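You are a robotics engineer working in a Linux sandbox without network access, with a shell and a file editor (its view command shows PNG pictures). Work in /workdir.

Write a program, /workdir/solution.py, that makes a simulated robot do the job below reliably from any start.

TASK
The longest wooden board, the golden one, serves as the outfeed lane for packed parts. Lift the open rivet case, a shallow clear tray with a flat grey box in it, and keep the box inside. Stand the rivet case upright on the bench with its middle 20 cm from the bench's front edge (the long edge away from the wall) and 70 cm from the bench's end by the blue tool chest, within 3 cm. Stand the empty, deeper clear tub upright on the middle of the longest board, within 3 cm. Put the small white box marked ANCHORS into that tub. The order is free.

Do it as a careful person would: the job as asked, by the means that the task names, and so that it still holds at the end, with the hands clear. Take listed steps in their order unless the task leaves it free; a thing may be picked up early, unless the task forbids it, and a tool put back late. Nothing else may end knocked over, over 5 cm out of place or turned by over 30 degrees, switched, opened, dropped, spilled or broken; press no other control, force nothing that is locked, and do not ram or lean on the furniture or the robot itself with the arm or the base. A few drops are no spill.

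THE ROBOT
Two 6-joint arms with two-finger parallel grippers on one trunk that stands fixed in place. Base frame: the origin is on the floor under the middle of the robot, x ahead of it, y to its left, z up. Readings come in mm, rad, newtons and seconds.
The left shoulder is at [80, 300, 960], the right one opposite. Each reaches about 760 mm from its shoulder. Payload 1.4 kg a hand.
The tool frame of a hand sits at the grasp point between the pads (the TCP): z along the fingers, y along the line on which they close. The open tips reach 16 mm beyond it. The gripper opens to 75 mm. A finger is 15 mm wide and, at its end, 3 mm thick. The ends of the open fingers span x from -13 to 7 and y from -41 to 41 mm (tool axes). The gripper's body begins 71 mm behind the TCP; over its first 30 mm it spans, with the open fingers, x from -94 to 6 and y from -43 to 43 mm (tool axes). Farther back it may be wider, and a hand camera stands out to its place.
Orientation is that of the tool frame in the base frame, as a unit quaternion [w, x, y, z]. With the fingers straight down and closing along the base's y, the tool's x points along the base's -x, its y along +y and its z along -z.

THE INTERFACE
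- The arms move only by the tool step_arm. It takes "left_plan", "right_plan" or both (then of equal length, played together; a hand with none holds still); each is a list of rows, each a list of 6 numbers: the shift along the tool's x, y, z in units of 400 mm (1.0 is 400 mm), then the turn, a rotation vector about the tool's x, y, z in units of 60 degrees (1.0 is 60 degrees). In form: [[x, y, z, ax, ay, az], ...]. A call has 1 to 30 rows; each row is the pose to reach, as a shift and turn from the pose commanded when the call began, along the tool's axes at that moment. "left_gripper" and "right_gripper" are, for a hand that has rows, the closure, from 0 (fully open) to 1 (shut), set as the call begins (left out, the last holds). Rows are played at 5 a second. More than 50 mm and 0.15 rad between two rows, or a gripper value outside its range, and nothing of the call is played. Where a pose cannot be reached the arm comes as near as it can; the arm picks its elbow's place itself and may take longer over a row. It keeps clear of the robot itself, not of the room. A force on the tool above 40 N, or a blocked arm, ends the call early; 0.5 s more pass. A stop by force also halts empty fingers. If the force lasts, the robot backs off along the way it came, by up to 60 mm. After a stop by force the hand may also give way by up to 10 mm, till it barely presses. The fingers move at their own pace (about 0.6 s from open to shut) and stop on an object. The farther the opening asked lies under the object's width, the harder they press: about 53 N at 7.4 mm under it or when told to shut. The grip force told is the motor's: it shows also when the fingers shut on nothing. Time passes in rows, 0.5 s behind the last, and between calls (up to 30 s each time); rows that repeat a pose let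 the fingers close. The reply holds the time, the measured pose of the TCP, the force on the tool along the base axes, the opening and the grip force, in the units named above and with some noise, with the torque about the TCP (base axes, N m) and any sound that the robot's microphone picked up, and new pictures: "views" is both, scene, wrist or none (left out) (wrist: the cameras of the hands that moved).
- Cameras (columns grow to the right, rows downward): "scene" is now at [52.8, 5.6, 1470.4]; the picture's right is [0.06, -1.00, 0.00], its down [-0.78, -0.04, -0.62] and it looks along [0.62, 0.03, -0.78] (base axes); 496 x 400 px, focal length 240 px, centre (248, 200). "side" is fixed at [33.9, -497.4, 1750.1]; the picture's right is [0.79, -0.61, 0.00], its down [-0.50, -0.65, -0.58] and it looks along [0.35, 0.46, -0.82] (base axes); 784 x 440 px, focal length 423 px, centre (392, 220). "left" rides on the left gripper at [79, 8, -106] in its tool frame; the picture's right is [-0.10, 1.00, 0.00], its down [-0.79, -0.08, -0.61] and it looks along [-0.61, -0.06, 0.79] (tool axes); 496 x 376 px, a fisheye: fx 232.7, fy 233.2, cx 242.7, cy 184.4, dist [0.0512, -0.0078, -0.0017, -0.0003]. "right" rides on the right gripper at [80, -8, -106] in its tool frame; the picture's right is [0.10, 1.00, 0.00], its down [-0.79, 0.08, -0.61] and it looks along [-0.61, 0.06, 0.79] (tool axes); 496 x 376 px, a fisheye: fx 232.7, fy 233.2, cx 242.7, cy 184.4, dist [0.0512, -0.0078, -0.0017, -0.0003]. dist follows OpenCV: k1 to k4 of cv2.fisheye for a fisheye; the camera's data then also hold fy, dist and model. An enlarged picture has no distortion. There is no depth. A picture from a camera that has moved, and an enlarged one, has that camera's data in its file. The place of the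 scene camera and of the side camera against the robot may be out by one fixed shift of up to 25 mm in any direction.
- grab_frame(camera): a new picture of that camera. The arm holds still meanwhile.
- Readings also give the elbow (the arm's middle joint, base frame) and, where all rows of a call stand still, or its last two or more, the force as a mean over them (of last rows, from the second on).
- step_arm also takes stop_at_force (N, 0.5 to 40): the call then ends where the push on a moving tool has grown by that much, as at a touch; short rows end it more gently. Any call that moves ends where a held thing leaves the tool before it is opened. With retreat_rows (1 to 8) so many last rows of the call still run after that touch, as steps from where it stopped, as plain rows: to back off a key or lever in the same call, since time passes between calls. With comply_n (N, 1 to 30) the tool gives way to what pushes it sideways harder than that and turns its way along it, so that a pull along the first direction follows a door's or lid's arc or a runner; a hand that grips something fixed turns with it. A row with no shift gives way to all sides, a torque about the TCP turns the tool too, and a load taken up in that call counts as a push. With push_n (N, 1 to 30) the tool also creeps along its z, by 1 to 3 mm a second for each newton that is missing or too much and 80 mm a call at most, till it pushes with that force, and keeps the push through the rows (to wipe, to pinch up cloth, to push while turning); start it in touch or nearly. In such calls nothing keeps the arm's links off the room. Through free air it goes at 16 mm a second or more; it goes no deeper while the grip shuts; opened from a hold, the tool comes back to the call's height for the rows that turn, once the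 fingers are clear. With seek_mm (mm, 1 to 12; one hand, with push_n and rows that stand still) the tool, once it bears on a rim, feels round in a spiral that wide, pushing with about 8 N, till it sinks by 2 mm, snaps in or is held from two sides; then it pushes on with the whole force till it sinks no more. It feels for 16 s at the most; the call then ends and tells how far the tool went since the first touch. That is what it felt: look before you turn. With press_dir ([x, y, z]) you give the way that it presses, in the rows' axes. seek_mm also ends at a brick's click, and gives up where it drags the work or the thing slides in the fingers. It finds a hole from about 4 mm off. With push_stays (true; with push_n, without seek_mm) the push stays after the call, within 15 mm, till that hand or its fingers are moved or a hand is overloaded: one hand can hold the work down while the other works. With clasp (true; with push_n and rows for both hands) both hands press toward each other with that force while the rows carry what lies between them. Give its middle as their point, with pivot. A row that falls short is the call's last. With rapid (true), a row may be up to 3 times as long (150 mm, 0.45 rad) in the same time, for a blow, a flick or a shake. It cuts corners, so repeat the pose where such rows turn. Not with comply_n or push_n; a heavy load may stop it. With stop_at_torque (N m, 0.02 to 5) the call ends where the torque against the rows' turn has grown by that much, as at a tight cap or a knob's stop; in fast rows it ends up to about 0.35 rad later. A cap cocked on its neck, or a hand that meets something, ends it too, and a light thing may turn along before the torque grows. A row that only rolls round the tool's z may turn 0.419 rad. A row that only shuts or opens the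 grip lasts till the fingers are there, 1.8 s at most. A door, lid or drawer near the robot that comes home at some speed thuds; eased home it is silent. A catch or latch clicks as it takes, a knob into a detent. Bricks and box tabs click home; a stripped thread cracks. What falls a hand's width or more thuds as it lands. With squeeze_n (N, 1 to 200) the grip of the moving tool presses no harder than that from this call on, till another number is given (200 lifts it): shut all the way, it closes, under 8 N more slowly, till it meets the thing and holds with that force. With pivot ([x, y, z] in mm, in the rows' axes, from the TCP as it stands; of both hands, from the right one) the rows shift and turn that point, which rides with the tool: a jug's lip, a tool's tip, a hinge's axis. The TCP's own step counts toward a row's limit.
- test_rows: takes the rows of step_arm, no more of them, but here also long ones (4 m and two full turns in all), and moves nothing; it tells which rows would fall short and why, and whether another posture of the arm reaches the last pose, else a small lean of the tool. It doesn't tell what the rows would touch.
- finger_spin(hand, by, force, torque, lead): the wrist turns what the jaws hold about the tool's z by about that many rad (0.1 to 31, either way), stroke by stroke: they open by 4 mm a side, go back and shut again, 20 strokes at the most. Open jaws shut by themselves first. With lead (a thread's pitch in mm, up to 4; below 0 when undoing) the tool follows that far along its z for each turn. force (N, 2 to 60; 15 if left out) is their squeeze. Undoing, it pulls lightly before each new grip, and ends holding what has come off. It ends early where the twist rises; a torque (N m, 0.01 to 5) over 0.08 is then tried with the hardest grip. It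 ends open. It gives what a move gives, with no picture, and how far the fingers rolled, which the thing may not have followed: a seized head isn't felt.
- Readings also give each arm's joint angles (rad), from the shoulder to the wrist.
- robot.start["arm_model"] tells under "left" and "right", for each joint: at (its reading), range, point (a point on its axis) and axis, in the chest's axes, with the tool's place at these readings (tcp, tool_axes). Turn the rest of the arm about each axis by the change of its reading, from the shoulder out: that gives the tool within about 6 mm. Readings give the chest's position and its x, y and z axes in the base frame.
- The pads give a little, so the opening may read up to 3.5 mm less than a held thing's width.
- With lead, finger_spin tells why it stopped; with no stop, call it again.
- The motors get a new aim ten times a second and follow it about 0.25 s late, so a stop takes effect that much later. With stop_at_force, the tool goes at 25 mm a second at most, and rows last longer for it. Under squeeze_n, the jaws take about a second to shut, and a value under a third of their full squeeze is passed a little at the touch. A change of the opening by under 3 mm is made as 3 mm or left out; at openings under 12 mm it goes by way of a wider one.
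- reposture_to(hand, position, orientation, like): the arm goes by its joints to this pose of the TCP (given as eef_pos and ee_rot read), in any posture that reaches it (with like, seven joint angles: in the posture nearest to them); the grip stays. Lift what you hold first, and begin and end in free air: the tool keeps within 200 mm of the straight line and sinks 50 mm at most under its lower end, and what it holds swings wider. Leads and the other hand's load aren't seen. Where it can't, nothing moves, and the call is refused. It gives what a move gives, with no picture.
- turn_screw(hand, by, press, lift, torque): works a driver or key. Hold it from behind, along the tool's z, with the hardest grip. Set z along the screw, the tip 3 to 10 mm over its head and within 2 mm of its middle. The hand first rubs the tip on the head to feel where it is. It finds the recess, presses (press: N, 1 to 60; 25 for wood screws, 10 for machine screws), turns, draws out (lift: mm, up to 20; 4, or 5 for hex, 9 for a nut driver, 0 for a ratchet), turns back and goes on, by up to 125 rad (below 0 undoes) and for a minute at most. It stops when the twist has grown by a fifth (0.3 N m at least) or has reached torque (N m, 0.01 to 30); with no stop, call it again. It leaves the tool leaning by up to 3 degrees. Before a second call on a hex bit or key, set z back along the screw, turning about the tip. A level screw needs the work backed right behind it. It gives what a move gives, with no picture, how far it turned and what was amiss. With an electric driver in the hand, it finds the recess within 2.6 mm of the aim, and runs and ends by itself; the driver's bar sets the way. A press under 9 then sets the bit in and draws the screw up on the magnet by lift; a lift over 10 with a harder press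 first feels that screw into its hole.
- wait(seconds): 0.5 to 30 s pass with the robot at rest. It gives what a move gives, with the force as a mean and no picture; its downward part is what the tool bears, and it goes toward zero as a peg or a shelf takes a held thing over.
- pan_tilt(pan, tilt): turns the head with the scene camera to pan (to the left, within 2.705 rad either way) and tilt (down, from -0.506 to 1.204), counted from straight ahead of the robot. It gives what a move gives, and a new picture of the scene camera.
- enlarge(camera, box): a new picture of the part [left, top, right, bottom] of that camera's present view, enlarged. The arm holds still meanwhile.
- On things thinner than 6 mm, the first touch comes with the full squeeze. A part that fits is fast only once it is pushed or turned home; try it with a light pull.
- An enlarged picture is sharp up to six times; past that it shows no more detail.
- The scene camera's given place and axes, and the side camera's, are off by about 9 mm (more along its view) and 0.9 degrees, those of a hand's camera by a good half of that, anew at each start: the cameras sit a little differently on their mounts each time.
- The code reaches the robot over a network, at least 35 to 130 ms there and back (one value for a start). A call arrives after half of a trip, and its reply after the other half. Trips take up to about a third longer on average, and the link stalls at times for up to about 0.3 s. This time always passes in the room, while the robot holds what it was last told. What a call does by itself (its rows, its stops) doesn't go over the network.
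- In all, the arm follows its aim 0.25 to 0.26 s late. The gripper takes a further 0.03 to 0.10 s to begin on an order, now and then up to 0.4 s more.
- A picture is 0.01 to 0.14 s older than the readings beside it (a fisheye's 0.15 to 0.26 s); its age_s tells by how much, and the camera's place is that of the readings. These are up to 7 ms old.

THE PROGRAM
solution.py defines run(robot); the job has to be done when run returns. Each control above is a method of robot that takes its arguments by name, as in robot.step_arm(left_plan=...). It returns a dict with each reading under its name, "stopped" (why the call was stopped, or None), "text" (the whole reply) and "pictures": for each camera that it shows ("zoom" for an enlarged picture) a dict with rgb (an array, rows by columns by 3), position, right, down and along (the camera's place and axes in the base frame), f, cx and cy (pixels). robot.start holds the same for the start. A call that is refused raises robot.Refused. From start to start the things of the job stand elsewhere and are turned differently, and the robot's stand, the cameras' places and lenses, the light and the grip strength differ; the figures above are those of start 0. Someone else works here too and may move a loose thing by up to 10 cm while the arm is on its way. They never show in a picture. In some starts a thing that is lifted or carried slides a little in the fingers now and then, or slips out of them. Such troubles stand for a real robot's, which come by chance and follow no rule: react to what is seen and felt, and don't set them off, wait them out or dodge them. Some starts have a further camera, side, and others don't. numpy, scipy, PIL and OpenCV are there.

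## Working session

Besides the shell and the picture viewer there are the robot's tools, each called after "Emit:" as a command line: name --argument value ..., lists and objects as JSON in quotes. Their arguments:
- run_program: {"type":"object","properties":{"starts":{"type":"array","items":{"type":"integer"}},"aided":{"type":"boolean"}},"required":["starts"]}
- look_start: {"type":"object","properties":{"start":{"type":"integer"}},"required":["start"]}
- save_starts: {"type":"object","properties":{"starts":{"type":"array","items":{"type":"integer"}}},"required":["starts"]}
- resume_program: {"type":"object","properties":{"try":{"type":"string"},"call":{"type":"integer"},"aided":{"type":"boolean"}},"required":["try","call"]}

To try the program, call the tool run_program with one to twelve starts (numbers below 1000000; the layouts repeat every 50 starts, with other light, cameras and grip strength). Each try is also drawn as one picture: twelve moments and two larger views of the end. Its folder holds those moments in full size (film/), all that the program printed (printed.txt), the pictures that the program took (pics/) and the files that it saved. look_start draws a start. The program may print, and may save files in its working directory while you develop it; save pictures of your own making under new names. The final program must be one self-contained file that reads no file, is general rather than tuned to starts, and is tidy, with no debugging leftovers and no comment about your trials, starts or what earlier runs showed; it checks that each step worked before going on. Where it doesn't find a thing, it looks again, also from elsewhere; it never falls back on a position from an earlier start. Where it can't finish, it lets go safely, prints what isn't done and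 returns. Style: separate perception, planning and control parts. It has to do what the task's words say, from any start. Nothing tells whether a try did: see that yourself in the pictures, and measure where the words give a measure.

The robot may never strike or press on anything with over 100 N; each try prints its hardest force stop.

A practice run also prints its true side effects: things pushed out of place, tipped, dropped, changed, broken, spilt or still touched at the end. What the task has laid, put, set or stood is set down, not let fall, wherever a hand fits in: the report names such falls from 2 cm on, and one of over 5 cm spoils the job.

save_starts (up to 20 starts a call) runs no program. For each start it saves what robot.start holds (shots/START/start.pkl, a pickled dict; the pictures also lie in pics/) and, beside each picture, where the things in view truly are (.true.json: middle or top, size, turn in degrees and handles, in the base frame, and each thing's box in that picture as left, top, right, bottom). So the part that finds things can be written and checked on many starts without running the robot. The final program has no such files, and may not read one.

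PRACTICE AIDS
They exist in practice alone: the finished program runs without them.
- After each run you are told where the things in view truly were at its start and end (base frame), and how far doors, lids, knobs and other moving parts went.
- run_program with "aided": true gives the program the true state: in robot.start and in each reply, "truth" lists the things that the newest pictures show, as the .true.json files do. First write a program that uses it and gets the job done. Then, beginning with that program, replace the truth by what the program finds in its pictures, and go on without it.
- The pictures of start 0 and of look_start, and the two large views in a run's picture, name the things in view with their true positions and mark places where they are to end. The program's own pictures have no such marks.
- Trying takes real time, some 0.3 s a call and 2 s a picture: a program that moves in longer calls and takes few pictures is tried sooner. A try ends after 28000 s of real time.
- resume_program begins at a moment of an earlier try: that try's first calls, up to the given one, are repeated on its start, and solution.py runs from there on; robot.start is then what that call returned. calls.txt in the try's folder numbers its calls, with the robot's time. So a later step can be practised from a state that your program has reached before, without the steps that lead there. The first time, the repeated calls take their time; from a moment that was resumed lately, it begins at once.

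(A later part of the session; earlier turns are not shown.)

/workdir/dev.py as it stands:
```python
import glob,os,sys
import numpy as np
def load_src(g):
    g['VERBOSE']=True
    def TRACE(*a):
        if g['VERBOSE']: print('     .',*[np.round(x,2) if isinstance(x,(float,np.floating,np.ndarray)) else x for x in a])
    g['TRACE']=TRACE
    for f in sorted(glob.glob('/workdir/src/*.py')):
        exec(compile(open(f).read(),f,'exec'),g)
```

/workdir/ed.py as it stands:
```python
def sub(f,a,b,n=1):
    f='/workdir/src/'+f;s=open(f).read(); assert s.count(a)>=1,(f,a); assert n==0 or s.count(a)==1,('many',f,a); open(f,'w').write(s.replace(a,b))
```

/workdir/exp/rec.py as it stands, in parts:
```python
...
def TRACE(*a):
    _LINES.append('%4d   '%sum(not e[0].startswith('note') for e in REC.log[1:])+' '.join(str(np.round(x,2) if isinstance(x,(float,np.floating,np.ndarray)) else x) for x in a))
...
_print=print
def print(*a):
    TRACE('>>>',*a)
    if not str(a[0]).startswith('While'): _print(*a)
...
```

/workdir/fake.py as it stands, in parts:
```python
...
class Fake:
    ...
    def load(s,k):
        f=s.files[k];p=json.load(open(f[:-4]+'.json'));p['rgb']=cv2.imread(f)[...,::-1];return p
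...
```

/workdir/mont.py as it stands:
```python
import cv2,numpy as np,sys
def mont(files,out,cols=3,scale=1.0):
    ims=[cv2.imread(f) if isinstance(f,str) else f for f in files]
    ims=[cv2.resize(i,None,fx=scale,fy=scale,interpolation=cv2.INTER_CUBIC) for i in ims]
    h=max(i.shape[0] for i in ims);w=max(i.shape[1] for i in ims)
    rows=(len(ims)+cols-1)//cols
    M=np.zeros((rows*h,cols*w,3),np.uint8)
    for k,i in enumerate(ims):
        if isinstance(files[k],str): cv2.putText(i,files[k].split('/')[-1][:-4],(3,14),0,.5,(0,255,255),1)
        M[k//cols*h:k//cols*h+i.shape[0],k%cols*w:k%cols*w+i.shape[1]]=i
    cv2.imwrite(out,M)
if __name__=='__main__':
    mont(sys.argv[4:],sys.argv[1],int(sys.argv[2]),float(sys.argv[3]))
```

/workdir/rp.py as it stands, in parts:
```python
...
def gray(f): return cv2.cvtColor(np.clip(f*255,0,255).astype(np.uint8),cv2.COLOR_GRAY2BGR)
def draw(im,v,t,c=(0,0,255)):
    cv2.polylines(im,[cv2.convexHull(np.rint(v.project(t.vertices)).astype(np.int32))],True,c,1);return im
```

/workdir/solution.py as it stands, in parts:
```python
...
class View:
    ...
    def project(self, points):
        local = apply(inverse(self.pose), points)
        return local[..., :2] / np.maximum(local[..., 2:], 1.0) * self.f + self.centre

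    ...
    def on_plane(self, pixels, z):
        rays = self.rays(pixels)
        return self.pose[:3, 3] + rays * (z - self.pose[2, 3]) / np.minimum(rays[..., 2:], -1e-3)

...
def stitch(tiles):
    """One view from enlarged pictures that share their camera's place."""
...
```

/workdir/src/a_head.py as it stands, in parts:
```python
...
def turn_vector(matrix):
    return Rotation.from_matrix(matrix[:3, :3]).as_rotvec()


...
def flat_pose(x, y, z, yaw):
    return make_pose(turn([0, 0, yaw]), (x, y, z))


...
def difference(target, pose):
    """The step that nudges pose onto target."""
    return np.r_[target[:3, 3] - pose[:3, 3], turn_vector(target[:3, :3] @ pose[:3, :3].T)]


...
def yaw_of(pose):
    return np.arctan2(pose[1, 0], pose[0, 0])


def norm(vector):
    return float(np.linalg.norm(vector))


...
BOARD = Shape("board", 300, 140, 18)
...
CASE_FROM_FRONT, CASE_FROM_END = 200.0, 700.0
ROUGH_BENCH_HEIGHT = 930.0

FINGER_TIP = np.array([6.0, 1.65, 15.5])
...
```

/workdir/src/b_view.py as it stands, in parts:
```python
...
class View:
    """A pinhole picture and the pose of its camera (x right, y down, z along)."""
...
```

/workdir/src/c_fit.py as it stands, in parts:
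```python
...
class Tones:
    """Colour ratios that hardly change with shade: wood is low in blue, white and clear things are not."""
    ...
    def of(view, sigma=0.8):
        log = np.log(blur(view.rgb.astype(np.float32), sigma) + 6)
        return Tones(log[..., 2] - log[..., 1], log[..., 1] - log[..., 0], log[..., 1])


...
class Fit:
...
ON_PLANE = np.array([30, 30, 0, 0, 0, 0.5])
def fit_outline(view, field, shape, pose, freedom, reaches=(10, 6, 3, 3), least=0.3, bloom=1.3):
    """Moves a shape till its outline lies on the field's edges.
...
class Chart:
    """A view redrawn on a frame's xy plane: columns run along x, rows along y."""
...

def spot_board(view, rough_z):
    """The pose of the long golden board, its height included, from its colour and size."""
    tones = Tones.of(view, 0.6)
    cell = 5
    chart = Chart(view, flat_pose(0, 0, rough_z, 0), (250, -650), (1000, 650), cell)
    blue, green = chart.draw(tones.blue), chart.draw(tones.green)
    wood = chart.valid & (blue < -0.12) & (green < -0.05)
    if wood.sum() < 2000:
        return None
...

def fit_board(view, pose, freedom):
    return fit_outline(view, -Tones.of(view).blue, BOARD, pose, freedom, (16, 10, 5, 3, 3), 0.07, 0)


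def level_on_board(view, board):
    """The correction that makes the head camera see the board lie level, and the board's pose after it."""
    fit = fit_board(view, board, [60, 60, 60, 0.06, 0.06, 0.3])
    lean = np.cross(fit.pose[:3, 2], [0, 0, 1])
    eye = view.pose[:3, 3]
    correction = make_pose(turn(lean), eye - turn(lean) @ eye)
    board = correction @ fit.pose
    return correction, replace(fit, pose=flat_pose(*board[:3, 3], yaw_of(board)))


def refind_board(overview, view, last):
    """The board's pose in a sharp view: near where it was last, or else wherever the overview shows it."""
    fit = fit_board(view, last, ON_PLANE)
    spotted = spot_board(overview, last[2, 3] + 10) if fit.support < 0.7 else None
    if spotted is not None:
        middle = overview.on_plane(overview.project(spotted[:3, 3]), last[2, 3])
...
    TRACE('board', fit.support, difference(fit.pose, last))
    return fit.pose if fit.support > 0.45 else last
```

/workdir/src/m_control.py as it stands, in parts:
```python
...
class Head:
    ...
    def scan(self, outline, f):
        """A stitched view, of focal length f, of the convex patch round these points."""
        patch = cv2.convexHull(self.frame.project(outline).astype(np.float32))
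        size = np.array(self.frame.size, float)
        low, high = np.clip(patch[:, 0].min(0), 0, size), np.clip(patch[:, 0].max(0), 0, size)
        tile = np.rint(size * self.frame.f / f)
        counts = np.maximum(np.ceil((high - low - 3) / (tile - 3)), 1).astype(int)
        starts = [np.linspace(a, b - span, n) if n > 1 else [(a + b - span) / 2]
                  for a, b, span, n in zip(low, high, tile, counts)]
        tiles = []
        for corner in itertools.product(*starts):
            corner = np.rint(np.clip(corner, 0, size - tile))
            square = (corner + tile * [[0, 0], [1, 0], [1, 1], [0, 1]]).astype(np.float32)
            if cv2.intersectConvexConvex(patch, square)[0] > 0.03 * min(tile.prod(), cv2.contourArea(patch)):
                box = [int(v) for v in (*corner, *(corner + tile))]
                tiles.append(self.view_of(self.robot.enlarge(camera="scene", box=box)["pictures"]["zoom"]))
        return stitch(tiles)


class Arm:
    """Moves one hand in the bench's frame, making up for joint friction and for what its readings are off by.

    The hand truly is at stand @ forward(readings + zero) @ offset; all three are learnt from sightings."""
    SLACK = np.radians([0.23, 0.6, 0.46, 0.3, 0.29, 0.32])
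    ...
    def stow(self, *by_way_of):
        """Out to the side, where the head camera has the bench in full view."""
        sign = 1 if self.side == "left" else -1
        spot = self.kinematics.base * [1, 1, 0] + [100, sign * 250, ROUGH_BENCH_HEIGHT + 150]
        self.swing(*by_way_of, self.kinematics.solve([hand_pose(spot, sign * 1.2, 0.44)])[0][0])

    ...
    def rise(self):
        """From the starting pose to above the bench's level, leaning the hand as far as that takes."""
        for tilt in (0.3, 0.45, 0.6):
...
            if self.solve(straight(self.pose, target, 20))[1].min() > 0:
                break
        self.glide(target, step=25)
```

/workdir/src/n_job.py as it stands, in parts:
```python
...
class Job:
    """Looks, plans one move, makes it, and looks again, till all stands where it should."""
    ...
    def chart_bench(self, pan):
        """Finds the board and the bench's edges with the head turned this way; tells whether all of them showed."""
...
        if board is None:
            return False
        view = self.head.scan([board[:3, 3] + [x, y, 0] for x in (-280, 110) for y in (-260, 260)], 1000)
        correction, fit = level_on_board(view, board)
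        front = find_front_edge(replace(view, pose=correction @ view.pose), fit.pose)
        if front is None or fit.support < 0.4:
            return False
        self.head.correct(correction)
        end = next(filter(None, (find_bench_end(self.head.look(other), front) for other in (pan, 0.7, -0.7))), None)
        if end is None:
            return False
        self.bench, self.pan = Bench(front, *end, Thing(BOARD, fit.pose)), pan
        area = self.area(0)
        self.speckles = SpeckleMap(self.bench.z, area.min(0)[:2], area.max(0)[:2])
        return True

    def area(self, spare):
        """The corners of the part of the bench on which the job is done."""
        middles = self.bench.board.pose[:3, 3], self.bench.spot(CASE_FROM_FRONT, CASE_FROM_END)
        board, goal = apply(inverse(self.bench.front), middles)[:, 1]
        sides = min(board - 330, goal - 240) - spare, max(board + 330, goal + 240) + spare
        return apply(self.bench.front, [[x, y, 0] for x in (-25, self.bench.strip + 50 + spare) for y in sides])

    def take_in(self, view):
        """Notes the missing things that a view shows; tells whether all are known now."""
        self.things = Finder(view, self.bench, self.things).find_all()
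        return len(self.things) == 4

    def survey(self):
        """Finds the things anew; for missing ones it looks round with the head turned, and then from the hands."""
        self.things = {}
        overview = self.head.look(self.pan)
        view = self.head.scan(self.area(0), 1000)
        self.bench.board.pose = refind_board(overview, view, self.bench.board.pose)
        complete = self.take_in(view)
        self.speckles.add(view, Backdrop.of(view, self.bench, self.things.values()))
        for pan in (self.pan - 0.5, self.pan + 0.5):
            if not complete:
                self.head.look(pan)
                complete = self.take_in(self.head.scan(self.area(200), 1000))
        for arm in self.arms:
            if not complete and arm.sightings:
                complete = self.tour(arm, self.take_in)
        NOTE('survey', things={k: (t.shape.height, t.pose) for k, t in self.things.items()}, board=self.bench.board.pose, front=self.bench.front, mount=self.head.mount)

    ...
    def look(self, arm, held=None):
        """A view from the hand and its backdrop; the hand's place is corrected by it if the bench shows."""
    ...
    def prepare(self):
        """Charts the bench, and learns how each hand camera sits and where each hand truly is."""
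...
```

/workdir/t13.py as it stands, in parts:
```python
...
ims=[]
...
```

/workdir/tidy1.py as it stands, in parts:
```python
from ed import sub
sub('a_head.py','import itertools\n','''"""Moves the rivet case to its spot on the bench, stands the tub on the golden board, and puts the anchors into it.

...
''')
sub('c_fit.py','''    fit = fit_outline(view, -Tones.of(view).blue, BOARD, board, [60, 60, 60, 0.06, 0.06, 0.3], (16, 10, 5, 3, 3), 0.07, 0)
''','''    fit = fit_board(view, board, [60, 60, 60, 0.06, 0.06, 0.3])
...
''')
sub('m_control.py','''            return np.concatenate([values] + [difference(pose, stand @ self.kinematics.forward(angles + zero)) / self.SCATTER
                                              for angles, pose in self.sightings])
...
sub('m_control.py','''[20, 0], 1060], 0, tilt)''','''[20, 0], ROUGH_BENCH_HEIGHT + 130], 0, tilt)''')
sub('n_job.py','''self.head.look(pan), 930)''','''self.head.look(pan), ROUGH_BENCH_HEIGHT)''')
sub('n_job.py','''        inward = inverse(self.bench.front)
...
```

```bash
cd /workdir && cat > t43.py <<'EOF'
from rp import *
import rp,pickle
D=pickle.load(open('boards.pkl','rb'));ims=[]
for k,(sc,tiles,c) in sorted(D.items()):
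    v=View.of(sc);t=Tones.of(v,0.6);chart=Chart(v,flat_pose(0,0,930,0),(250,-650),(1000,650),5)
    blue,green=chart.draw(t.blue),chart.draw(t.green);wood=chart.valid&(blue<-0.12)&(green<-0.05)
    m=(np.abs(chart.points[...,0]-c[0])<40)&(chart.points[...,1]-c[1]<-40)&(chart.points[...,1]-c[1]>-115)
    rgb=chart.draw(v.rgb)
    print(k,'wood b %.2f g %.2f  board db %.2f dg %.2f  red %d sat %.2f'%(np.median(blue[wood]),np.median(green[wood]),np.median(blue[m])-np.median(blue[wood]),np.median(green[m])-np.median(green[wood]),np.median(rgb[wood][:,0]),(rgb[wood][:,0]>250).mean()),end='\n' if len(ims)%2 else '   ||  ')
    golden=np.clip((np.median(blue[wood])-blue-0.04)/0.1,0,1)*(green>np.median(green[wood])-0.06)*chart.valid
    ims.append((k,np.hstack([rgb[...,::-1],gray(golden)])))
cv2.imwrite('view/pm.png',cv2.resize(np.hstack([i for k,i in ims if k in(58,55)]),None,fx=1.5,fy=1.5))
EOF
OMP_NUM_THREADS=1 python3 t43.py
```

```text
0 wood b -0.33 g -0.23  board db -0.16 dg 0.02  red 160 sat 0.00   ||  1 wood b -0.31 g -0.28  board db -0.15 dg 0.02  red 158 sat 0.04
2 wood b -0.31 g -0.21  board db -0.16 dg 0.02  red 180 sat 0.00   ||  3 wood b -0.37 g -0.28  board db -0.16 dg 0.02  red 162 sat 0.01
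4 wood b -0.32 g -0.21  board db -0.16 dg 0.02  red 169 sat 0.00   ||  5 wood b -0.35 g -0.23  board db -0.17 dg 0.02  red 138 sat 0.00
6 wood b -0.31 g -0.21  board db -0.16 dg 0.02  red 153 sat 0.00   ||  7 wood b -0.34 g -0.25  board db -0.15 dg 0.04  red 188 sat 0.00
8 wood b -0.31 g -0.21  board db -0.14 dg 0.03  red 179 sat 0.14   ||  9 wood b -0.31 g -0.22  board db -0.16 dg 0.02  red 162 sat 0.00
10 wood b -0.36 g -0.31  board db -0.17 dg 0.03  red 160 sat 0.02   ||  11 wood b -0.35 g -0.25  board db -0.16 dg 0.03  red 127 sat 0.01
12 wood b -0.40 g -0.26  board db -0.16 dg 0.02  red 167 sat 0.01   ||  13 wood b -0.25 g -0.23  board db -0.14 dg 0.02  red 161 sat 0.00
14 wood b -0.36 g -0.23  board db -0.16 dg 0.02  red 188 sat 0.19   ||  15 wood b -0.37 g -0.26  board db -0.17 dg 0.02  red 160 sat 0.00
16 wood b -0.35 g -0.23  board db -0.17 dg 0.02  red 153 sat 0.00   ||  17 wood b -0.37 g -0.31  board db -0.16 dg 0.03  red 152 sat 0.00
18 wood b -0.26 g -0.22  board db -0.13 dg 0.04  red 186 sat 0.14   ||  19 wood b -0.35 g -0.24  board db -0.15 dg 0.22  red 225 sat 0.22
23 wood b -0.30 g -0.22  board db -0.17 dg 0.02  red 147 sat 0.00   ||  24 wood b -0.30 g -0.20  board db -0.17 dg 0.02  red 140 sat 0.00
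26 wood b -0.38 g -0.26  board db -0.15 dg 0.02  red 159 sat 0.01   ||  50 wood b -0.36 g -0.28  board db -0.17 dg 0.03  red 160 sat 0.00
51 wood b -0.31 g -0.22  board db -0.16 dg 0.03  red 182 sat 0.01   ||  54 wood b -0.26 g -0.20  board db -0.15 dg 0.02  red 193 sat 0.07
55 wood b -0.34 g -0.22  board db -0.13 dg 0.06  red 147 sat 0.13   ||  56 wood b -0.34 g -0.21  board db -0.16 dg 0.02  red 165 sat 0.01
58 wood b -0.32 g -0.22  board db -0.08 dg 0.11  red 190 sat 0.12   ||  59 wood b -0.28 g -0.18  board db -0.16 dg 0.03  red 135 sat 0.00
61 wood b -0.36 g -0.27  board db -0.17 dg 0.02  red 143 sat 0.00   ||  63 wood b -0.36 g -0.28  board db -0.18 dg 0.02  red 157 sat 0.00
66 wood b -0.33 g -0.21  board db -0.16 dg 0.02  red 161 sat 0.00   ||  68 wood b -0.29 g -0.21  board db -0.16 dg 0.02  red 157 sat 0.00
69 wood b -0.32 g -0.25  board db -0.17 dg 0.03  red 125 sat 0.00   ||  
```

View /workdir/view/pm.png

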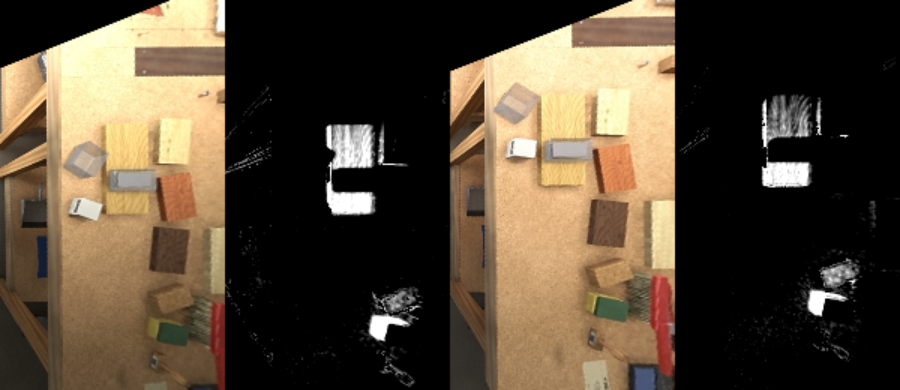

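```bash
cd /workdir && python3 - <<'EOF'
from ed import sub
s=open('src/c_fit.py').read()
a=s.index('def spot_board(');b=s.index('def fit_board(')
s=s[:a]+'''def fit_board(view, pose, freedom, reaches=(16, 10, 5, 3, 3)):
    return fit_outline(view, -Tones.of(view).blue, BOARD, pose, freedom, reaches, 0.07, 0)


def spot_board(view, rough_z):
    """The pose of the long golden board, its height included, from its colour and size."""
    tones, cell, eye = Tones.of(view), 5, view.pose[:3, 3]
    chart = Chart(view, flat_pose(0, 0, rough_z + BOARD.height / 2, 0), *WITHIN_REACH, cell)
    blue, green = chart.draw(tones.blue), chart.draw(tones.green)
    wood = chart.valid & (blue < -0.12) & (green < -0.05)
    if wood.sum() < 2000:
        return None
    golden = np.clip((np.median(blue[wood]) - blue - 0.04) / 0.1, 0, 1) * (green > np.median(green[wood]) - 0.06)
    golden = (golden * chart.valid).astype(np.float32)

    def match(scale, yaw):
        kernel = np.zeros((2, 91, 91), np.uint8)
        for layer, rim in zip(kernel, (0, 40)):
            size = (np.array([BOARD.length, BOARD.width]) * scale + rim) / cell
            cv2.fillConvexPoly(layer, np.rint(cv2.boxPoints(((45, 45), size, np.degrees(yaw)))).astype(np.int32), 1)
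        inside, ring = kernel[0].astype(np.float32), (kernel[1] - kernel[0]).astype(np.float32)
        score = cv2.filter2D(golden, -1, inside / inside.sum() - ring / ring.sum(), borderType=cv2.BORDER_CONSTANT)
        _, value, _, (column, row) = cv2.minMaxLoc(score)
        return value, flat_pose(*(eye + (chart.points[row, column] - eye) / scale - [0, 0, BOARD.height / 2]), yaw)

    fits = []
    for scale in (0.9, 0.95, 1.0, 1.05, 1.1):
        value, pose = max((match(scale, yaw) for yaw in np.radians(np.arange(0, 180, 6))), key=lambda found: found[0])
        fit = fit_board(view, pose, [60, 60, 60, 0, 0, 0.3], (10, 6, 4, 3, 3))
        TRACE('spot', scale, value, fit.support, fit.pose[2, 3])
        if value > 0.3 and fit.support > 0.45 and abs(fit.pose[2, 3] - rough_z) < 75:
            fits.append(fit)
    return max(fits, key=lambda fit: fit.support).pose if fits else None


'''+s[s.index('def level_on_board('):]
open('src/c_fit.py','w').write(s)
sub('c_fit.py','spot_board(overview, last[2, 3] + 10)','spot_board(overview, last[2, 3])')
sub('a_head.py','ROUGH_BENCH_HEIGHT = 930.0\n','ROUGH_BENCH_HEIGHT = 920.0\nWITHIN_REACH = (250, -650), (1000, 650)\n')
sub('m_control.py','ROUGH_BENCH_HEIGHT + 150','ROUGH_BENCH_HEIGHT + 160')
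sub('m_control.py','ROUGH_BENCH_HEIGHT + 130','ROUGH_BENCH_HEIGHT + 140')
sub('m_control.py','''        return stitch(tiles)
''','''        return stitch(tiles)

    def overview(self, pan):
        """All the bench within reach; in enlarged pictures, since the plain one may be overexposed there."""
        self.look(pan)
        return self.scan([[x, y, ROUGH_BENCH_HEIGHT] for x, y in itertools.product(*zip(*WITHIN_REACH))], 420)
''')
sub('n_job.py','spot_board(self.head.look(pan), ROUGH_BENCH_HEIGHT)','spot_board(self.head.overview(pan), ROUGH_BENCH_HEIGHT)')
sub('n_job.py','''        if front is None or fit.support < 0.4:''','''        TRACE('level', fit.support, np.degrees(turn_vector(correction)), fit.pose[:3, 3])
        if front is None or fit.support < 0.5 or norm(turn_vector(correction)) > 0.07:''')
sub('n_job.py','''        overview = self.head.look(self.pan)
        view = self.head.scan(self.area(0), 1000)
        self.bench.board.pose = refind_board(overview, view, self.bench.board.pose)
''','''        self.head.look(self.pan)
        view = self.head.scan(self.area(0), 1000)
        self.follow_board(view)
''')
sub('n_job.py','''    def take_in(self, view):''','''    def follow_board(self, view):
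        """Notes where a sharp view shows the board: near where it was last, or else wherever an overview has it."""
        board = self.bench.board
        fit = fit_board(view, board.pose, ON_PLANE)
        if fit.support < 0.7:
            fit = max(fit, refind_board(self.head.overview(self.pan), view, self.bench.z), key=lambda each: each.support)
        TRACE('board', fit.support, difference(fit.pose, board.pose))
        if fit.support > 0.45:
            board.pose = fit.pose

    def take_in(self, view):''')
s=open('src/c_fit.py').read()
s=s[:s.index('def refind_board(')]+'''def refind_board(overview, view, z):
    """The board's fit in a sharp view, from where the overview shows it on a bench of known height."""
    spotted = spot_board(overview, z)
    if spotted is None:
        return Fit(np.eye(4), 0.0, 0.0)
    middle = overview.on_plane(overview.project(spotted[:3, 3]), z)
    return fit_board(view, flat_pose(*middle, yaw_of(spotted)), ON_PLANE)
'''
open('src/c_fit.py','w').write(s)
EOF
cat > exp/e_chart.py <<'EOF'

def _only(self):
    self.prepare()
    TRACE('>>> prepared',len(self.things),len(self.planner.arms))
    if len(self.things)<4 or len(self.planner.arms)<2: _print('INCOMPLETE')
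Job.run=_only
Job.left_to_do=lambda self:[]
EOF
cat src/*.py exp/e_chart.py exp/rec.py > solution.py; python3 -c "import ast;ast.parse(open('solution.py').read())"
```

```text
(no output)
```

Emit:
run_program --starts '[58,19,55,14,50,100]' --aided true

```text
start 58: the program ran to its end; ended at 82 s after 53 calls; force stops 0; side effects: none; picture: runs/020_start58/film.png
truly, at the start (base frame, mm): rivet case middle [590.0, -140.0, 950.0], turned -90.0 degrees; bench wing top top [870.0, 130.0, 920.0], turned -90.0 degrees; wall anchor tub middle [429.0, -292.0, 946.0], turned 34.0 degrees; oak sign board middle [590.0, -180.0, 929.0], turned -90.0 degrees; box of anchors middle [450.0, -146.0, 940.0], turned 8.0 degrees; box of rivets middle [590.0, -140.0, 950.0], turned -90.0 degrees; sponge middle [725.0, 365.0, 936.0]; sanding block middle [735.0, 255.0, 935.0], turned -18.0 degrees; rubber stamp middle [700.0, 475.0, 959.0], turned -78.0 degrees
truly, at the end (base frame, mm): rivet case middle [590.0, -140.0, 950.0], turned -90.0 degrees; bench wing top top [870.0, 130.0, 920.0], turned -90.0 degrees; wall anchor tub middle [429.0, -292.0, 946.0], turned 34.0 degrees; oak sign board middle [590.0, -180.0, 929.0], turned -90.0 degrees; box of anchors middle [450.0, -146.0, 940.0], turned 8.0 degrees
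INCOMPLETE
All is in place.

start 19: the program ran to its end; ended at 69 s after 42 calls; force stops 0; side effects: none; picture: runs/020_start19/film.png
truly, at the start (base frame, mm): rivet case middle [590.0, -140.0, 950.0], turned -90.0 degrees; bench wing top top [870.0, 130.0, 920.0], turned -90.0 degrees; wall anchor tub middle [450.0, -252.0, 946.0], turned 118.0 degrees; oak sign board middle [590.0, -180.0, 929.0], turned -90.0 degrees; box of anchors middle [435.0, -49.0, 940.0], turned -174.0 degrees; box of rivets middle [590.0, -140.0, 950.0], turned -90.0 degrees; sponge middle [725.0, 365.0, 936.0]; sanding block middle [735.0, 255.0, 935.0], turned -18.0 degrees; rubber stamp middle [700.0, 475.0, 959.0], turned -78.0 degrees
truly, at the end (base frame, mm): rivet case middle [590.0, -140.0, 950.0], turned -90.0 degrees; bench wing top top [870.0, 130.0, 920.0], turned -90.0 degrees; wall anchor tub middle [450.0, -252.0, 946.0], turned 118.0 degrees; oak sign board middle [590.0, -180.0, 929.0], turned -90.0 degrees; box of anchors middle [435.0, -49.0, 940.0], turned -174.0 degrees
All is in place.

start 55: the program ran to its end; ended at 60 s after 35 calls; force stops 0; side effects: none; picture: runs/020_start55/film.png
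truly, at the start (base frame, mm): rivet case middle [690.0, -40.0, 950.0], turned -90.0 degrees; bench wing top top [970.0, 230.0, 920.0], turned -90.0 degrees; wall anchor tub middle [540.0, -106.0, 946.0], turned 124.0 degrees; oak sign board middle [690.0, -80.0, 929.0], turned -90.0 degrees; box of anchors middle [546.0, 53.0, 940.0], turned -160.0 degrees; box of rivets middle [690.0, -40.0, 950.0], turned -90.0 degrees; sanding block middle [835.0, 355.0, 935.0], turned -18.0 degrees
truly, at the end (base frame, mm): rivet case middle [690.0, -40.0, 950.0], turned -90.0 degrees; bench wing top top [970.0, 230.0, 920.0], turned -90.0 degrees; wall anchor tub middle [540.0, -106.0, 946.0], turned 124.0 degrees; oak sign board middle [690.0, -80.0, 929.0], turned -90.0 degrees; box of anchors middle [546.0, 53.0, 940.0], turned -160.0 degrees
All is in place.

start 14: the program ran to its end; ended at 59 s after 31 calls; force stops 0; side effects: none; picture: runs/020_start14/film.png
truly, at the start (base frame, mm): rivet case middle [590.0, -40.0, 950.0], turned -90.0 degrees; bench wing top top [870.0, 230.0, 920.0], turned -90.0 degrees; wall anchor tub middle [429.0, -215.0, 946.0], turned -5.0 degrees; oak sign board middle [590.0, -80.0, 929.0], turned -90.0 degrees; box of anchors middle [459.0, 79.0, 940.0], turned -152.0 degrees; sanding block middle [735.0, 355.0, 935.0], turned -18.0 degrees; walnut blank middle [740.0, 195.0, 929.0], turned -84.0 degrees; box of rivets middle [590.0, -40.0, 950.0], turned -90.0 degrees; sponge middle [725.0, 465.0, 936.0]
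truly, at the end (base frame, mm): rivet case middle [590.0, -40.0, 950.0], turned -90.0 degrees; bench wing top top [870.0, 230.0, 920.0], turned -90.0 degrees; wall anchor tub middle [429.0, -215.0, 946.0], turned -5.0 degrees; oak sign board middle [590.0, -80.0, 929.0], turned -90.0 degrees; box of anchors middle [459.0, 79.0, 940.0], turned -152.0 degrees
All is in place.

start 50: the program ran to its end; ended at 55 s after 36 calls; force stops 0; side effects: none; picture: runs/020_start50/film.png
truly, at the start (base frame, mm): rivet case middle [540.0, 10.0, 950.0], turned -90.0 degrees; bench wing top top [820.0, 280.0, 920.0], turned -90.0 degrees; wall anchor tub middle [406.0, -133.0, 946.0], turned -94.0 degrees; oak sign board middle [540.0, -30.0, 929.0], turned -90.0 degrees; box of anchors middle [391.0, 193.0, 940.0], turned -55.0 degrees; box of rivets middle [540.0, 10.0, 950.0], turned -90.0 degrees; walnut blank middle [690.0, 245.0, 929.0], turned -84.0 degrees; sanding block middle [685.0, 405.0, 935.0], turned -18.0 degrees; sponge middle [675.0, 515.0, 936.0]
truly, at the end (base frame, mm): rivet case middle [540.0, 10.0, 950.0], turned -90.0 degrees; bench wing top top [820.0, 280.0, 920.0], turned -90.0 degrees; wall anchor tub middle [406.0, -133.0, 946.0], turned -94.0 degrees; oak sign board middle [540.0, -30.0, 929.0], turned -90.0 degrees; box of anchors middle [391.0, 193.0, 940.0], turned -55.0 degrees
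All is in place.

start 100: the program ran to its end; ended at 52 s after 34 calls; force stops 0; side effects: none; picture: runs/020_start100/film.png
truly, at the start (base frame, mm): rivet case middle [540.0, 10.0, 950.0], turned -90.0 degrees; bench wing top top [820.0, 280.0, 920.0], turned -90.0 degrees; wall anchor tub middle [406.0, -133.0, 946.0], turned -94.0 degrees; oak sign board middle [540.0, -30.0, 929.0], turned -90.0 degrees; box of anchors middle [391.0, 193.0, 940.0], turned -55.0 degrees; box of rivets middle [540.0, 10.0, 950.0], turned -90.0 degrees; walnut blank middle [690.0, 245.0, 929.0], turned -84.0 degrees; sanding block middle [685.0, 405.0, 935.0], turned -18.0 degrees; sponge middle [675.0, 515.0, 936.0]
truly, at the end (base frame, mm): rivet case middle [540.0, 10.0, 950.0], turned -90.0 degrees; bench wing top top [820.0, 280.0, 920.0], turned -90.0 degrees; wall anchor tub middle [406.0, -133.0, 946.0], turned -94.0 degrees; oak sign board middle [540.0, -30.0, 929.0], turned -90.0 degrees; box of anchors middle [391.0, 193.0, 940.0], turned -55.0 degrees
All is in place.
```

```bash
cd /workdir && cat > cr.py <<'EOF'
import glob,sys
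for d in sorted(glob.glob(f'runs/{sys.argv[1]}*/trace.txt')):
    L=[l.split() for l in open(d)]
    f=lambda t:[w for w in L if len(w)>1 and w[1]==t]
    print(d.split('/')[1][9:],'spot',' '.join('%s/%s/%.0f'%(w[3][1:],w[4][1:],float(w[5])-920) for w in f('spot')[:5]),'lev',[(w[0],w[2]) for w in f('level')],'th',' '.join(w[-3] for w in f('thing')[:3]),'loc',' '.join(w[3] for w in f('locate')[:3]))
EOF
python3 cr.py 020
```

```text
100 spot .45/.27/-35 .55/.68/-12 .63/.68/-12 .66/.68/-12 .62/.68/-12 lev [('13', '0.7')] th 1.0 0.97 0.93 loc 336 237
14 spot .43/.37/26 .43/.85/7 .58/.85/7 .68/.85/7 .64/.85/7 lev [('13', '0.81')] th 1.0 0.97 0.9 loc 343 205
19 spot .34/.57/-12 .34/.57/-12 .4/.57/-12 .4/.57/-12 .37/.25/44 lev [('13', '0.54')] th 0.99 0.81 0.79 loc 174 196
50 spot .45/.29/-46 .44/.23/-9 .55/.45/14 .67/.45/14 .63/.47/14 lev [('15', '0.59')] th 1.0 0.92 0.82 loc 396 164
55 spot .41/.37/23 .44/.68/-1 .54/.68/-1 .56/.68/-1 .53/.49/99 lev [('13', '0.76')] th 1.0 0.82 0.77 loc 367 109
58 spot .3/.69/-249 .27/.29/-81 .25/.54/3 .28/.54/3 .27/.55/113 lev [('16', '0.62')] th 1.0 0.81 0.73 loc 235 0 0
```

```bash
cd /workdir && ls && wc -l src/*.py && cat build.sh && cat final.py && diff -r old/src5 src
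```

```text
boards.pkl
build.sh
coll.py
cr.py
dev.py
ed.py
exp
fake.py
final.py
grid.py
ih.py
jl.py
kin.py
lay.py
lg.py
lint.py
looks.pkl
lv.py
mont.py
old
pics
pm.py
rep.py
rp.py
runs
scans.pkl
shots
show_truth.py
sim_plan.py
simall.sh
solution.py
src
start0
t1.py
t10.py
t11.py
t12.py
t13.py
t14.py
t15.py
t16.py
t17.py
t18.py
t19.py
t2.py
t20.py
t21.py
t22.py
t23.py
t24.py
t25.py
t26.py
t27.py
t28.py
t29.py
t3.py
t30.py
t31.py
t32.py
t33.py
t34.py
t35.py
t36.py
t37.py
t38.py
t39.py
t4.py
t40.py
t41.py
t42.py
t43.py
t5.py
t6.py
t7.py
t8.py
t9.py
tidy1.py
tilts.pkl
tl.py
view
  172 src/a_head.py
   90 src/b_view.py
  159 src/c_fit.py
   75 src/c_gbench.py
  130 src/d_locate.py
  198 src/d_things.py
   50 src/e_fingers.py
   73 src/h_kin.py
  371 src/i_plan.py
  237 src/m_control.py
  352 src/n_job.py
 1907 total
cat src/*.py exp/rec.py > solution.py && python3 -c "import ast;ast.parse(open('solution.py').read())" && wc -l solution.py
import glob,re,ast
out=[]
for f in sorted(glob.glob('src/*.py')):
    for l in open(f).read().split('\n')[:-1]:
        if re.search(r'\b(TRACE|NOTE|SAY)\(',l) or l.strip()=='before = arm.pose': continue
        out.append(l)
s='\n'.join(out)+'\n'
ast.parse(s)
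open('solution.py','w').write(s)
print(len(out),'lines')
for i,l in enumerate(out,1):
    if len(l)>120: print(i,len(l),l.strip()[:70])
diff -r old/src5/a_head.py src/a_head.py
161c161,162
< ROUGH_BENCH_HEIGHT = 930.0
---
> ROUGH_BENCH_HEIGHT = 920.0
> WITHIN_REACH = (250, -650), (1000, 650)
diff -r old/src5/c_fit.py src/c_fit.py
107a108,111
> def fit_board(view, pose, freedom, reaches=(16, 10, 5, 3, 3)):
>     return fit_outline(view, -Tones.of(view).blue, BOARD, pose, freedom, reaches, 0.07, 0)
> 
> 
110,112c114,115
<     tones = Tones.of(view, 0.6)
<     cell = 5
<     chart = Chart(view, flat_pose(0, 0, rough_z, 0), (250, -650), (1000, 650), cell)
---
>     tones, cell, eye = Tones.of(view), 5, view.pose[:3, 3]
>     chart = Chart(view, flat_pose(0, 0, rough_z + BOARD.height / 2, 0), *WITHIN_REACH, cell)
119,120c122,123
<     best = (0.0, None, None, None)
<     for yaw, scale in itertools.product(np.radians(np.arange(0, 180, 6)), (0.9, 1.0, 1.1)):
---
> 
>     def match(scale, yaw):
128,137c131
<         if value > best[0]:
<             best = (value, chart.points[row, column], yaw, scale)
<     value, middle, yaw, scale = best
<     if value < 0.3:
<         return None
<     eye = view.pose[:3, 3]
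<     pose = flat_pose(*(eye + (middle - eye) / scale - [0, 0, BOARD.height / 2]), yaw)
<     fit = fit_outline(view, -tones.blue, BOARD, pose, [60, 60, 60, 0, 0, 0.3], (6, 4, 3, 2), 0.05, 0)
<     return fit.pose if fit.support > 0.45 else None
< 
---
>         return value, flat_pose(*(eye + (chart.points[row, column] - eye) / scale - [0, 0, BOARD.height / 2]), yaw)
139,140c133,140
< def fit_board(view, pose, freedom):
<     return fit_outline(view, -Tones.of(view).blue, BOARD, pose, freedom, (16, 10, 5, 3, 3), 0.07, 0)
---
>     fits = []
>     for scale in (0.9, 0.95, 1.0, 1.05, 1.1):
>         value, pose = max((match(scale, yaw) for yaw in np.radians(np.arange(0, 180, 6))), key=lambda found: found[0])
>         fit = fit_board(view, pose, [60, 60, 60, 0, 0, 0.3], (10, 6, 4, 3, 3))
>         TRACE('spot', scale, value, fit.support, fit.pose[2, 3])
>         if value > 0.3 and fit.support > 0.45 and abs(fit.pose[2, 3] - rough_z) < 75:
>             fits.append(fit)
>     return max(fits, key=lambda fit: fit.support).pose if fits else None
153,161c153,159
< def refind_board(overview, view, last):
<     """The board's pose in a sharp view: near where it was last, or else wherever the overview shows it."""
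<     fit = fit_board(view, last, ON_PLANE)
<     spotted = spot_board(overview, last[2, 3] + 10) if fit.support < 0.7 else None
<     if spotted is not None:
<         middle = overview.on_plane(overview.project(spotted[:3, 3]), last[2, 3])
<         fit = max(fit, fit_board(view, flat_pose(*middle, yaw_of(spotted)), ON_PLANE), key=lambda each: each.support)
<     TRACE('board', fit.support, difference(fit.pose, last))
<     return fit.pose if fit.support > 0.45 else last
---
> def refind_board(overview, view, z):
>     """The board's fit in a sharp view, from where the overview shows it on a bench of known height."""
>     spotted = spot_board(overview, z)
>     if spotted is None:
>         return Fit(np.eye(4), 0.0, 0.0)
>     middle = overview.on_plane(overview.project(spotted[:3, 3]), z)
>     return fit_board(view, flat_pose(*middle, yaw_of(spotted)), ON_PLANE)
diff -r old/src5/m_control.py src/m_control.py
48a49,53
>     def overview(self, pan):
>         """All the bench within reach; in enlarged pictures, since the plain one may be overexposed there."""
>         self.look(pan)
>         return self.scan([[x, y, ROUGH_BENCH_HEIGHT] for x, y in itertools.product(*zip(*WITHIN_REACH))], 420)
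> 
216c221
<         spot = self.kinematics.base * [1, 1, 0] + [100, sign * 250, ROUGH_BENCH_HEIGHT + 150]
---
>         spot = self.kinematics.base * [1, 1, 0] + [100, sign * 250, ROUGH_BENCH_HEIGHT + 160]
229c234
<             target = hand_pose([*self.pose[:2, 3] - [20, 0], ROUGH_BENCH_HEIGHT + 130], 0, tilt)
---
>             target = hand_pose([*self.pose[:2, 3] - [20, 0], ROUGH_BENCH_HEIGHT + 140], 0, tilt)
diff -r old/src5/n_job.py src/n_job.py
32c32
<         board = spot_board(self.head.look(pan), ROUGH_BENCH_HEIGHT)
---
>         board = spot_board(self.head.overview(pan), ROUGH_BENCH_HEIGHT)
38c38,39
<         if front is None or fit.support < 0.4:
---
>         TRACE('level', fit.support, np.degrees(turn_vector(correction)), fit.pose[:3, 3])
>         if front is None or fit.support < 0.5 or norm(turn_vector(correction)) > 0.07:
55a57,66
>     def follow_board(self, view):
>         """Notes where a sharp view shows the board: near where it was last, or else wherever an overview has it."""
>         board = self.bench.board
>         fit = fit_board(view, board.pose, ON_PLANE)
>         if fit.support < 0.7:
>             fit = max(fit, refind_board(self.head.overview(self.pan), view, self.bench.z), key=lambda each: each.support)
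>         TRACE('board', fit.support, difference(fit.pose, board.pose))
>         if fit.support > 0.45:
>             board.pose = fit.pose
> 
64c75
<         overview = self.head.look(self.pan)
---
>         self.head.look(self.pan)
66c77
<         self.bench.board.pose = refind_board(overview, view, self.bench.board.pose)
---
>         self.follow_board(view)
```

```bash
cd /workdir && cat runs/020_start58/trace.txt | head -80; cat runs/020_start58/printed.txt; ls runs/020_start58 runs/020_start58/pics
```

```text
   9   spot 0.9 0.3 0.69 671.23
   9   spot 0.95 0.27 0.29 839.35
   9   spot 1.0 0.25 0.54 922.67
   9   spot 1.05 0.28 0.54 922.71
   9   spot 1.1 0.27 0.55 1032.73
  12   spot 0.9 0.35 0.34 952.23
  12   spot 0.95 0.34 0.34 951.97
  12   spot 1.0 0.41 0.57 929.41
  12   spot 1.05 0.45 0.57 929.41
  12   spot 1.1 0.42 0.55 1035.33
  16   level 0.62 [0.11 0.59 0.  ] [ 608.9  -186.49  918.02]
  28   spot 0.9 0.33 0.35 956.9
  28   spot 0.95 0.33 0.59 923.24
  28   spot 1.0 0.42 0.59 923.27
  28   spot 1.05 0.45 0.59 923.31
  28   spot 1.1 0.42 0.56 1026.78
  28   board 0.62 [-0.04 -0.02  0.    0.    0.    0.  ]
  28   thing rivet case 25 1.0 0.35 0.0
  28   thing tub 52 0.81 -0.03 0.0
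  28   thing box of anchors 40 0.73 0.49 0.0
  28   content box of rivets 0.31 0.42
  28   lid 0.91 [-2.4   0.28  0.    0.    0.   -0.  ]
  32   locate 0 235
  32   look [18.55 -8.94 -1.17  1.16 -1.35 -1.75]
  48   locate 0 0
  48   locate -12 0
  48   locate 12 0
  48   locate -24 0
  48   locate 24 0
  48   look [0. 0. 0. 0. 0. 0.]
  50   locate 0 0
  50   locate -12 0
  50   locate 12 0
  50   locate -24 0
  50   locate 24 0
  50   look [0. 0. 0. 0. 0. 0.]
  52   locate 0 0
  52   locate -12 0
  52   locate 12 0
  52   locate -24 0
  52   locate 24 0
  52   look [0. 0. 0. 0. 0. 0.]
  53   >>> prepared 4 1
  53   >>> All is in place.
INCOMPLETE
All is in place.
runs/020_start58:
calls.txt
film
film.png
log.pkl
pics
printed.txt
solution.py
trace.txt

runs/020_start58/pics:
000_left.json
000_left.png
000_right.json
000_right.png
000_scene.json
000_scene.png
000_side.json
000_side.png
007_scene.json
007_scene.png
008_zoom.json
008_zoom.png
009_zoom.json
009_zoom.png
010_zoom.json
010_zoom.png
011_zoom.json
011_zoom.png
012_scene.json
012_scene.png
013_zoom.json
013_zoom.png
014_zoom.json
014_zoom.png
015_zoom.json
015_zoom.png
016_zoom.json
016_zoom.png
017_zoom.json
017_zoom.png
018_zoom.json
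018_zoom.png
019_scene.json
019_scene.png
020_scene.json
020_scene.png
021_scene.json
021_scene.png
022_zoom.json
022_zoom.png
023_zoom.json
023_zoom.png
024_zoom.json
024_zoom.png
025_zoom.json
025_zoom.png
026_zoom.json
026_zoom.png
027_zoom.json
027_zoom.png
028_scene.json
028_scene.png
029_zoom.json
029_zoom.png
030_zoom.json
030_zoom.png
034_zoom.json
034_zoom.png
035_zoom.json
035_zoom.png
042_zoom.json
042_zoom.png
044_zoom.json
044_zoom.png
047_zoom.json
047_zoom.png
049_zoom.json
049_zoom.png
051_zoom.json
051_zoom.png
054_zoom.json
054_zoom.png
055_zoom.json
055_zoom.png
057_zoom.json
057_zoom.png
060_zoom.json
060_zoom.png
```

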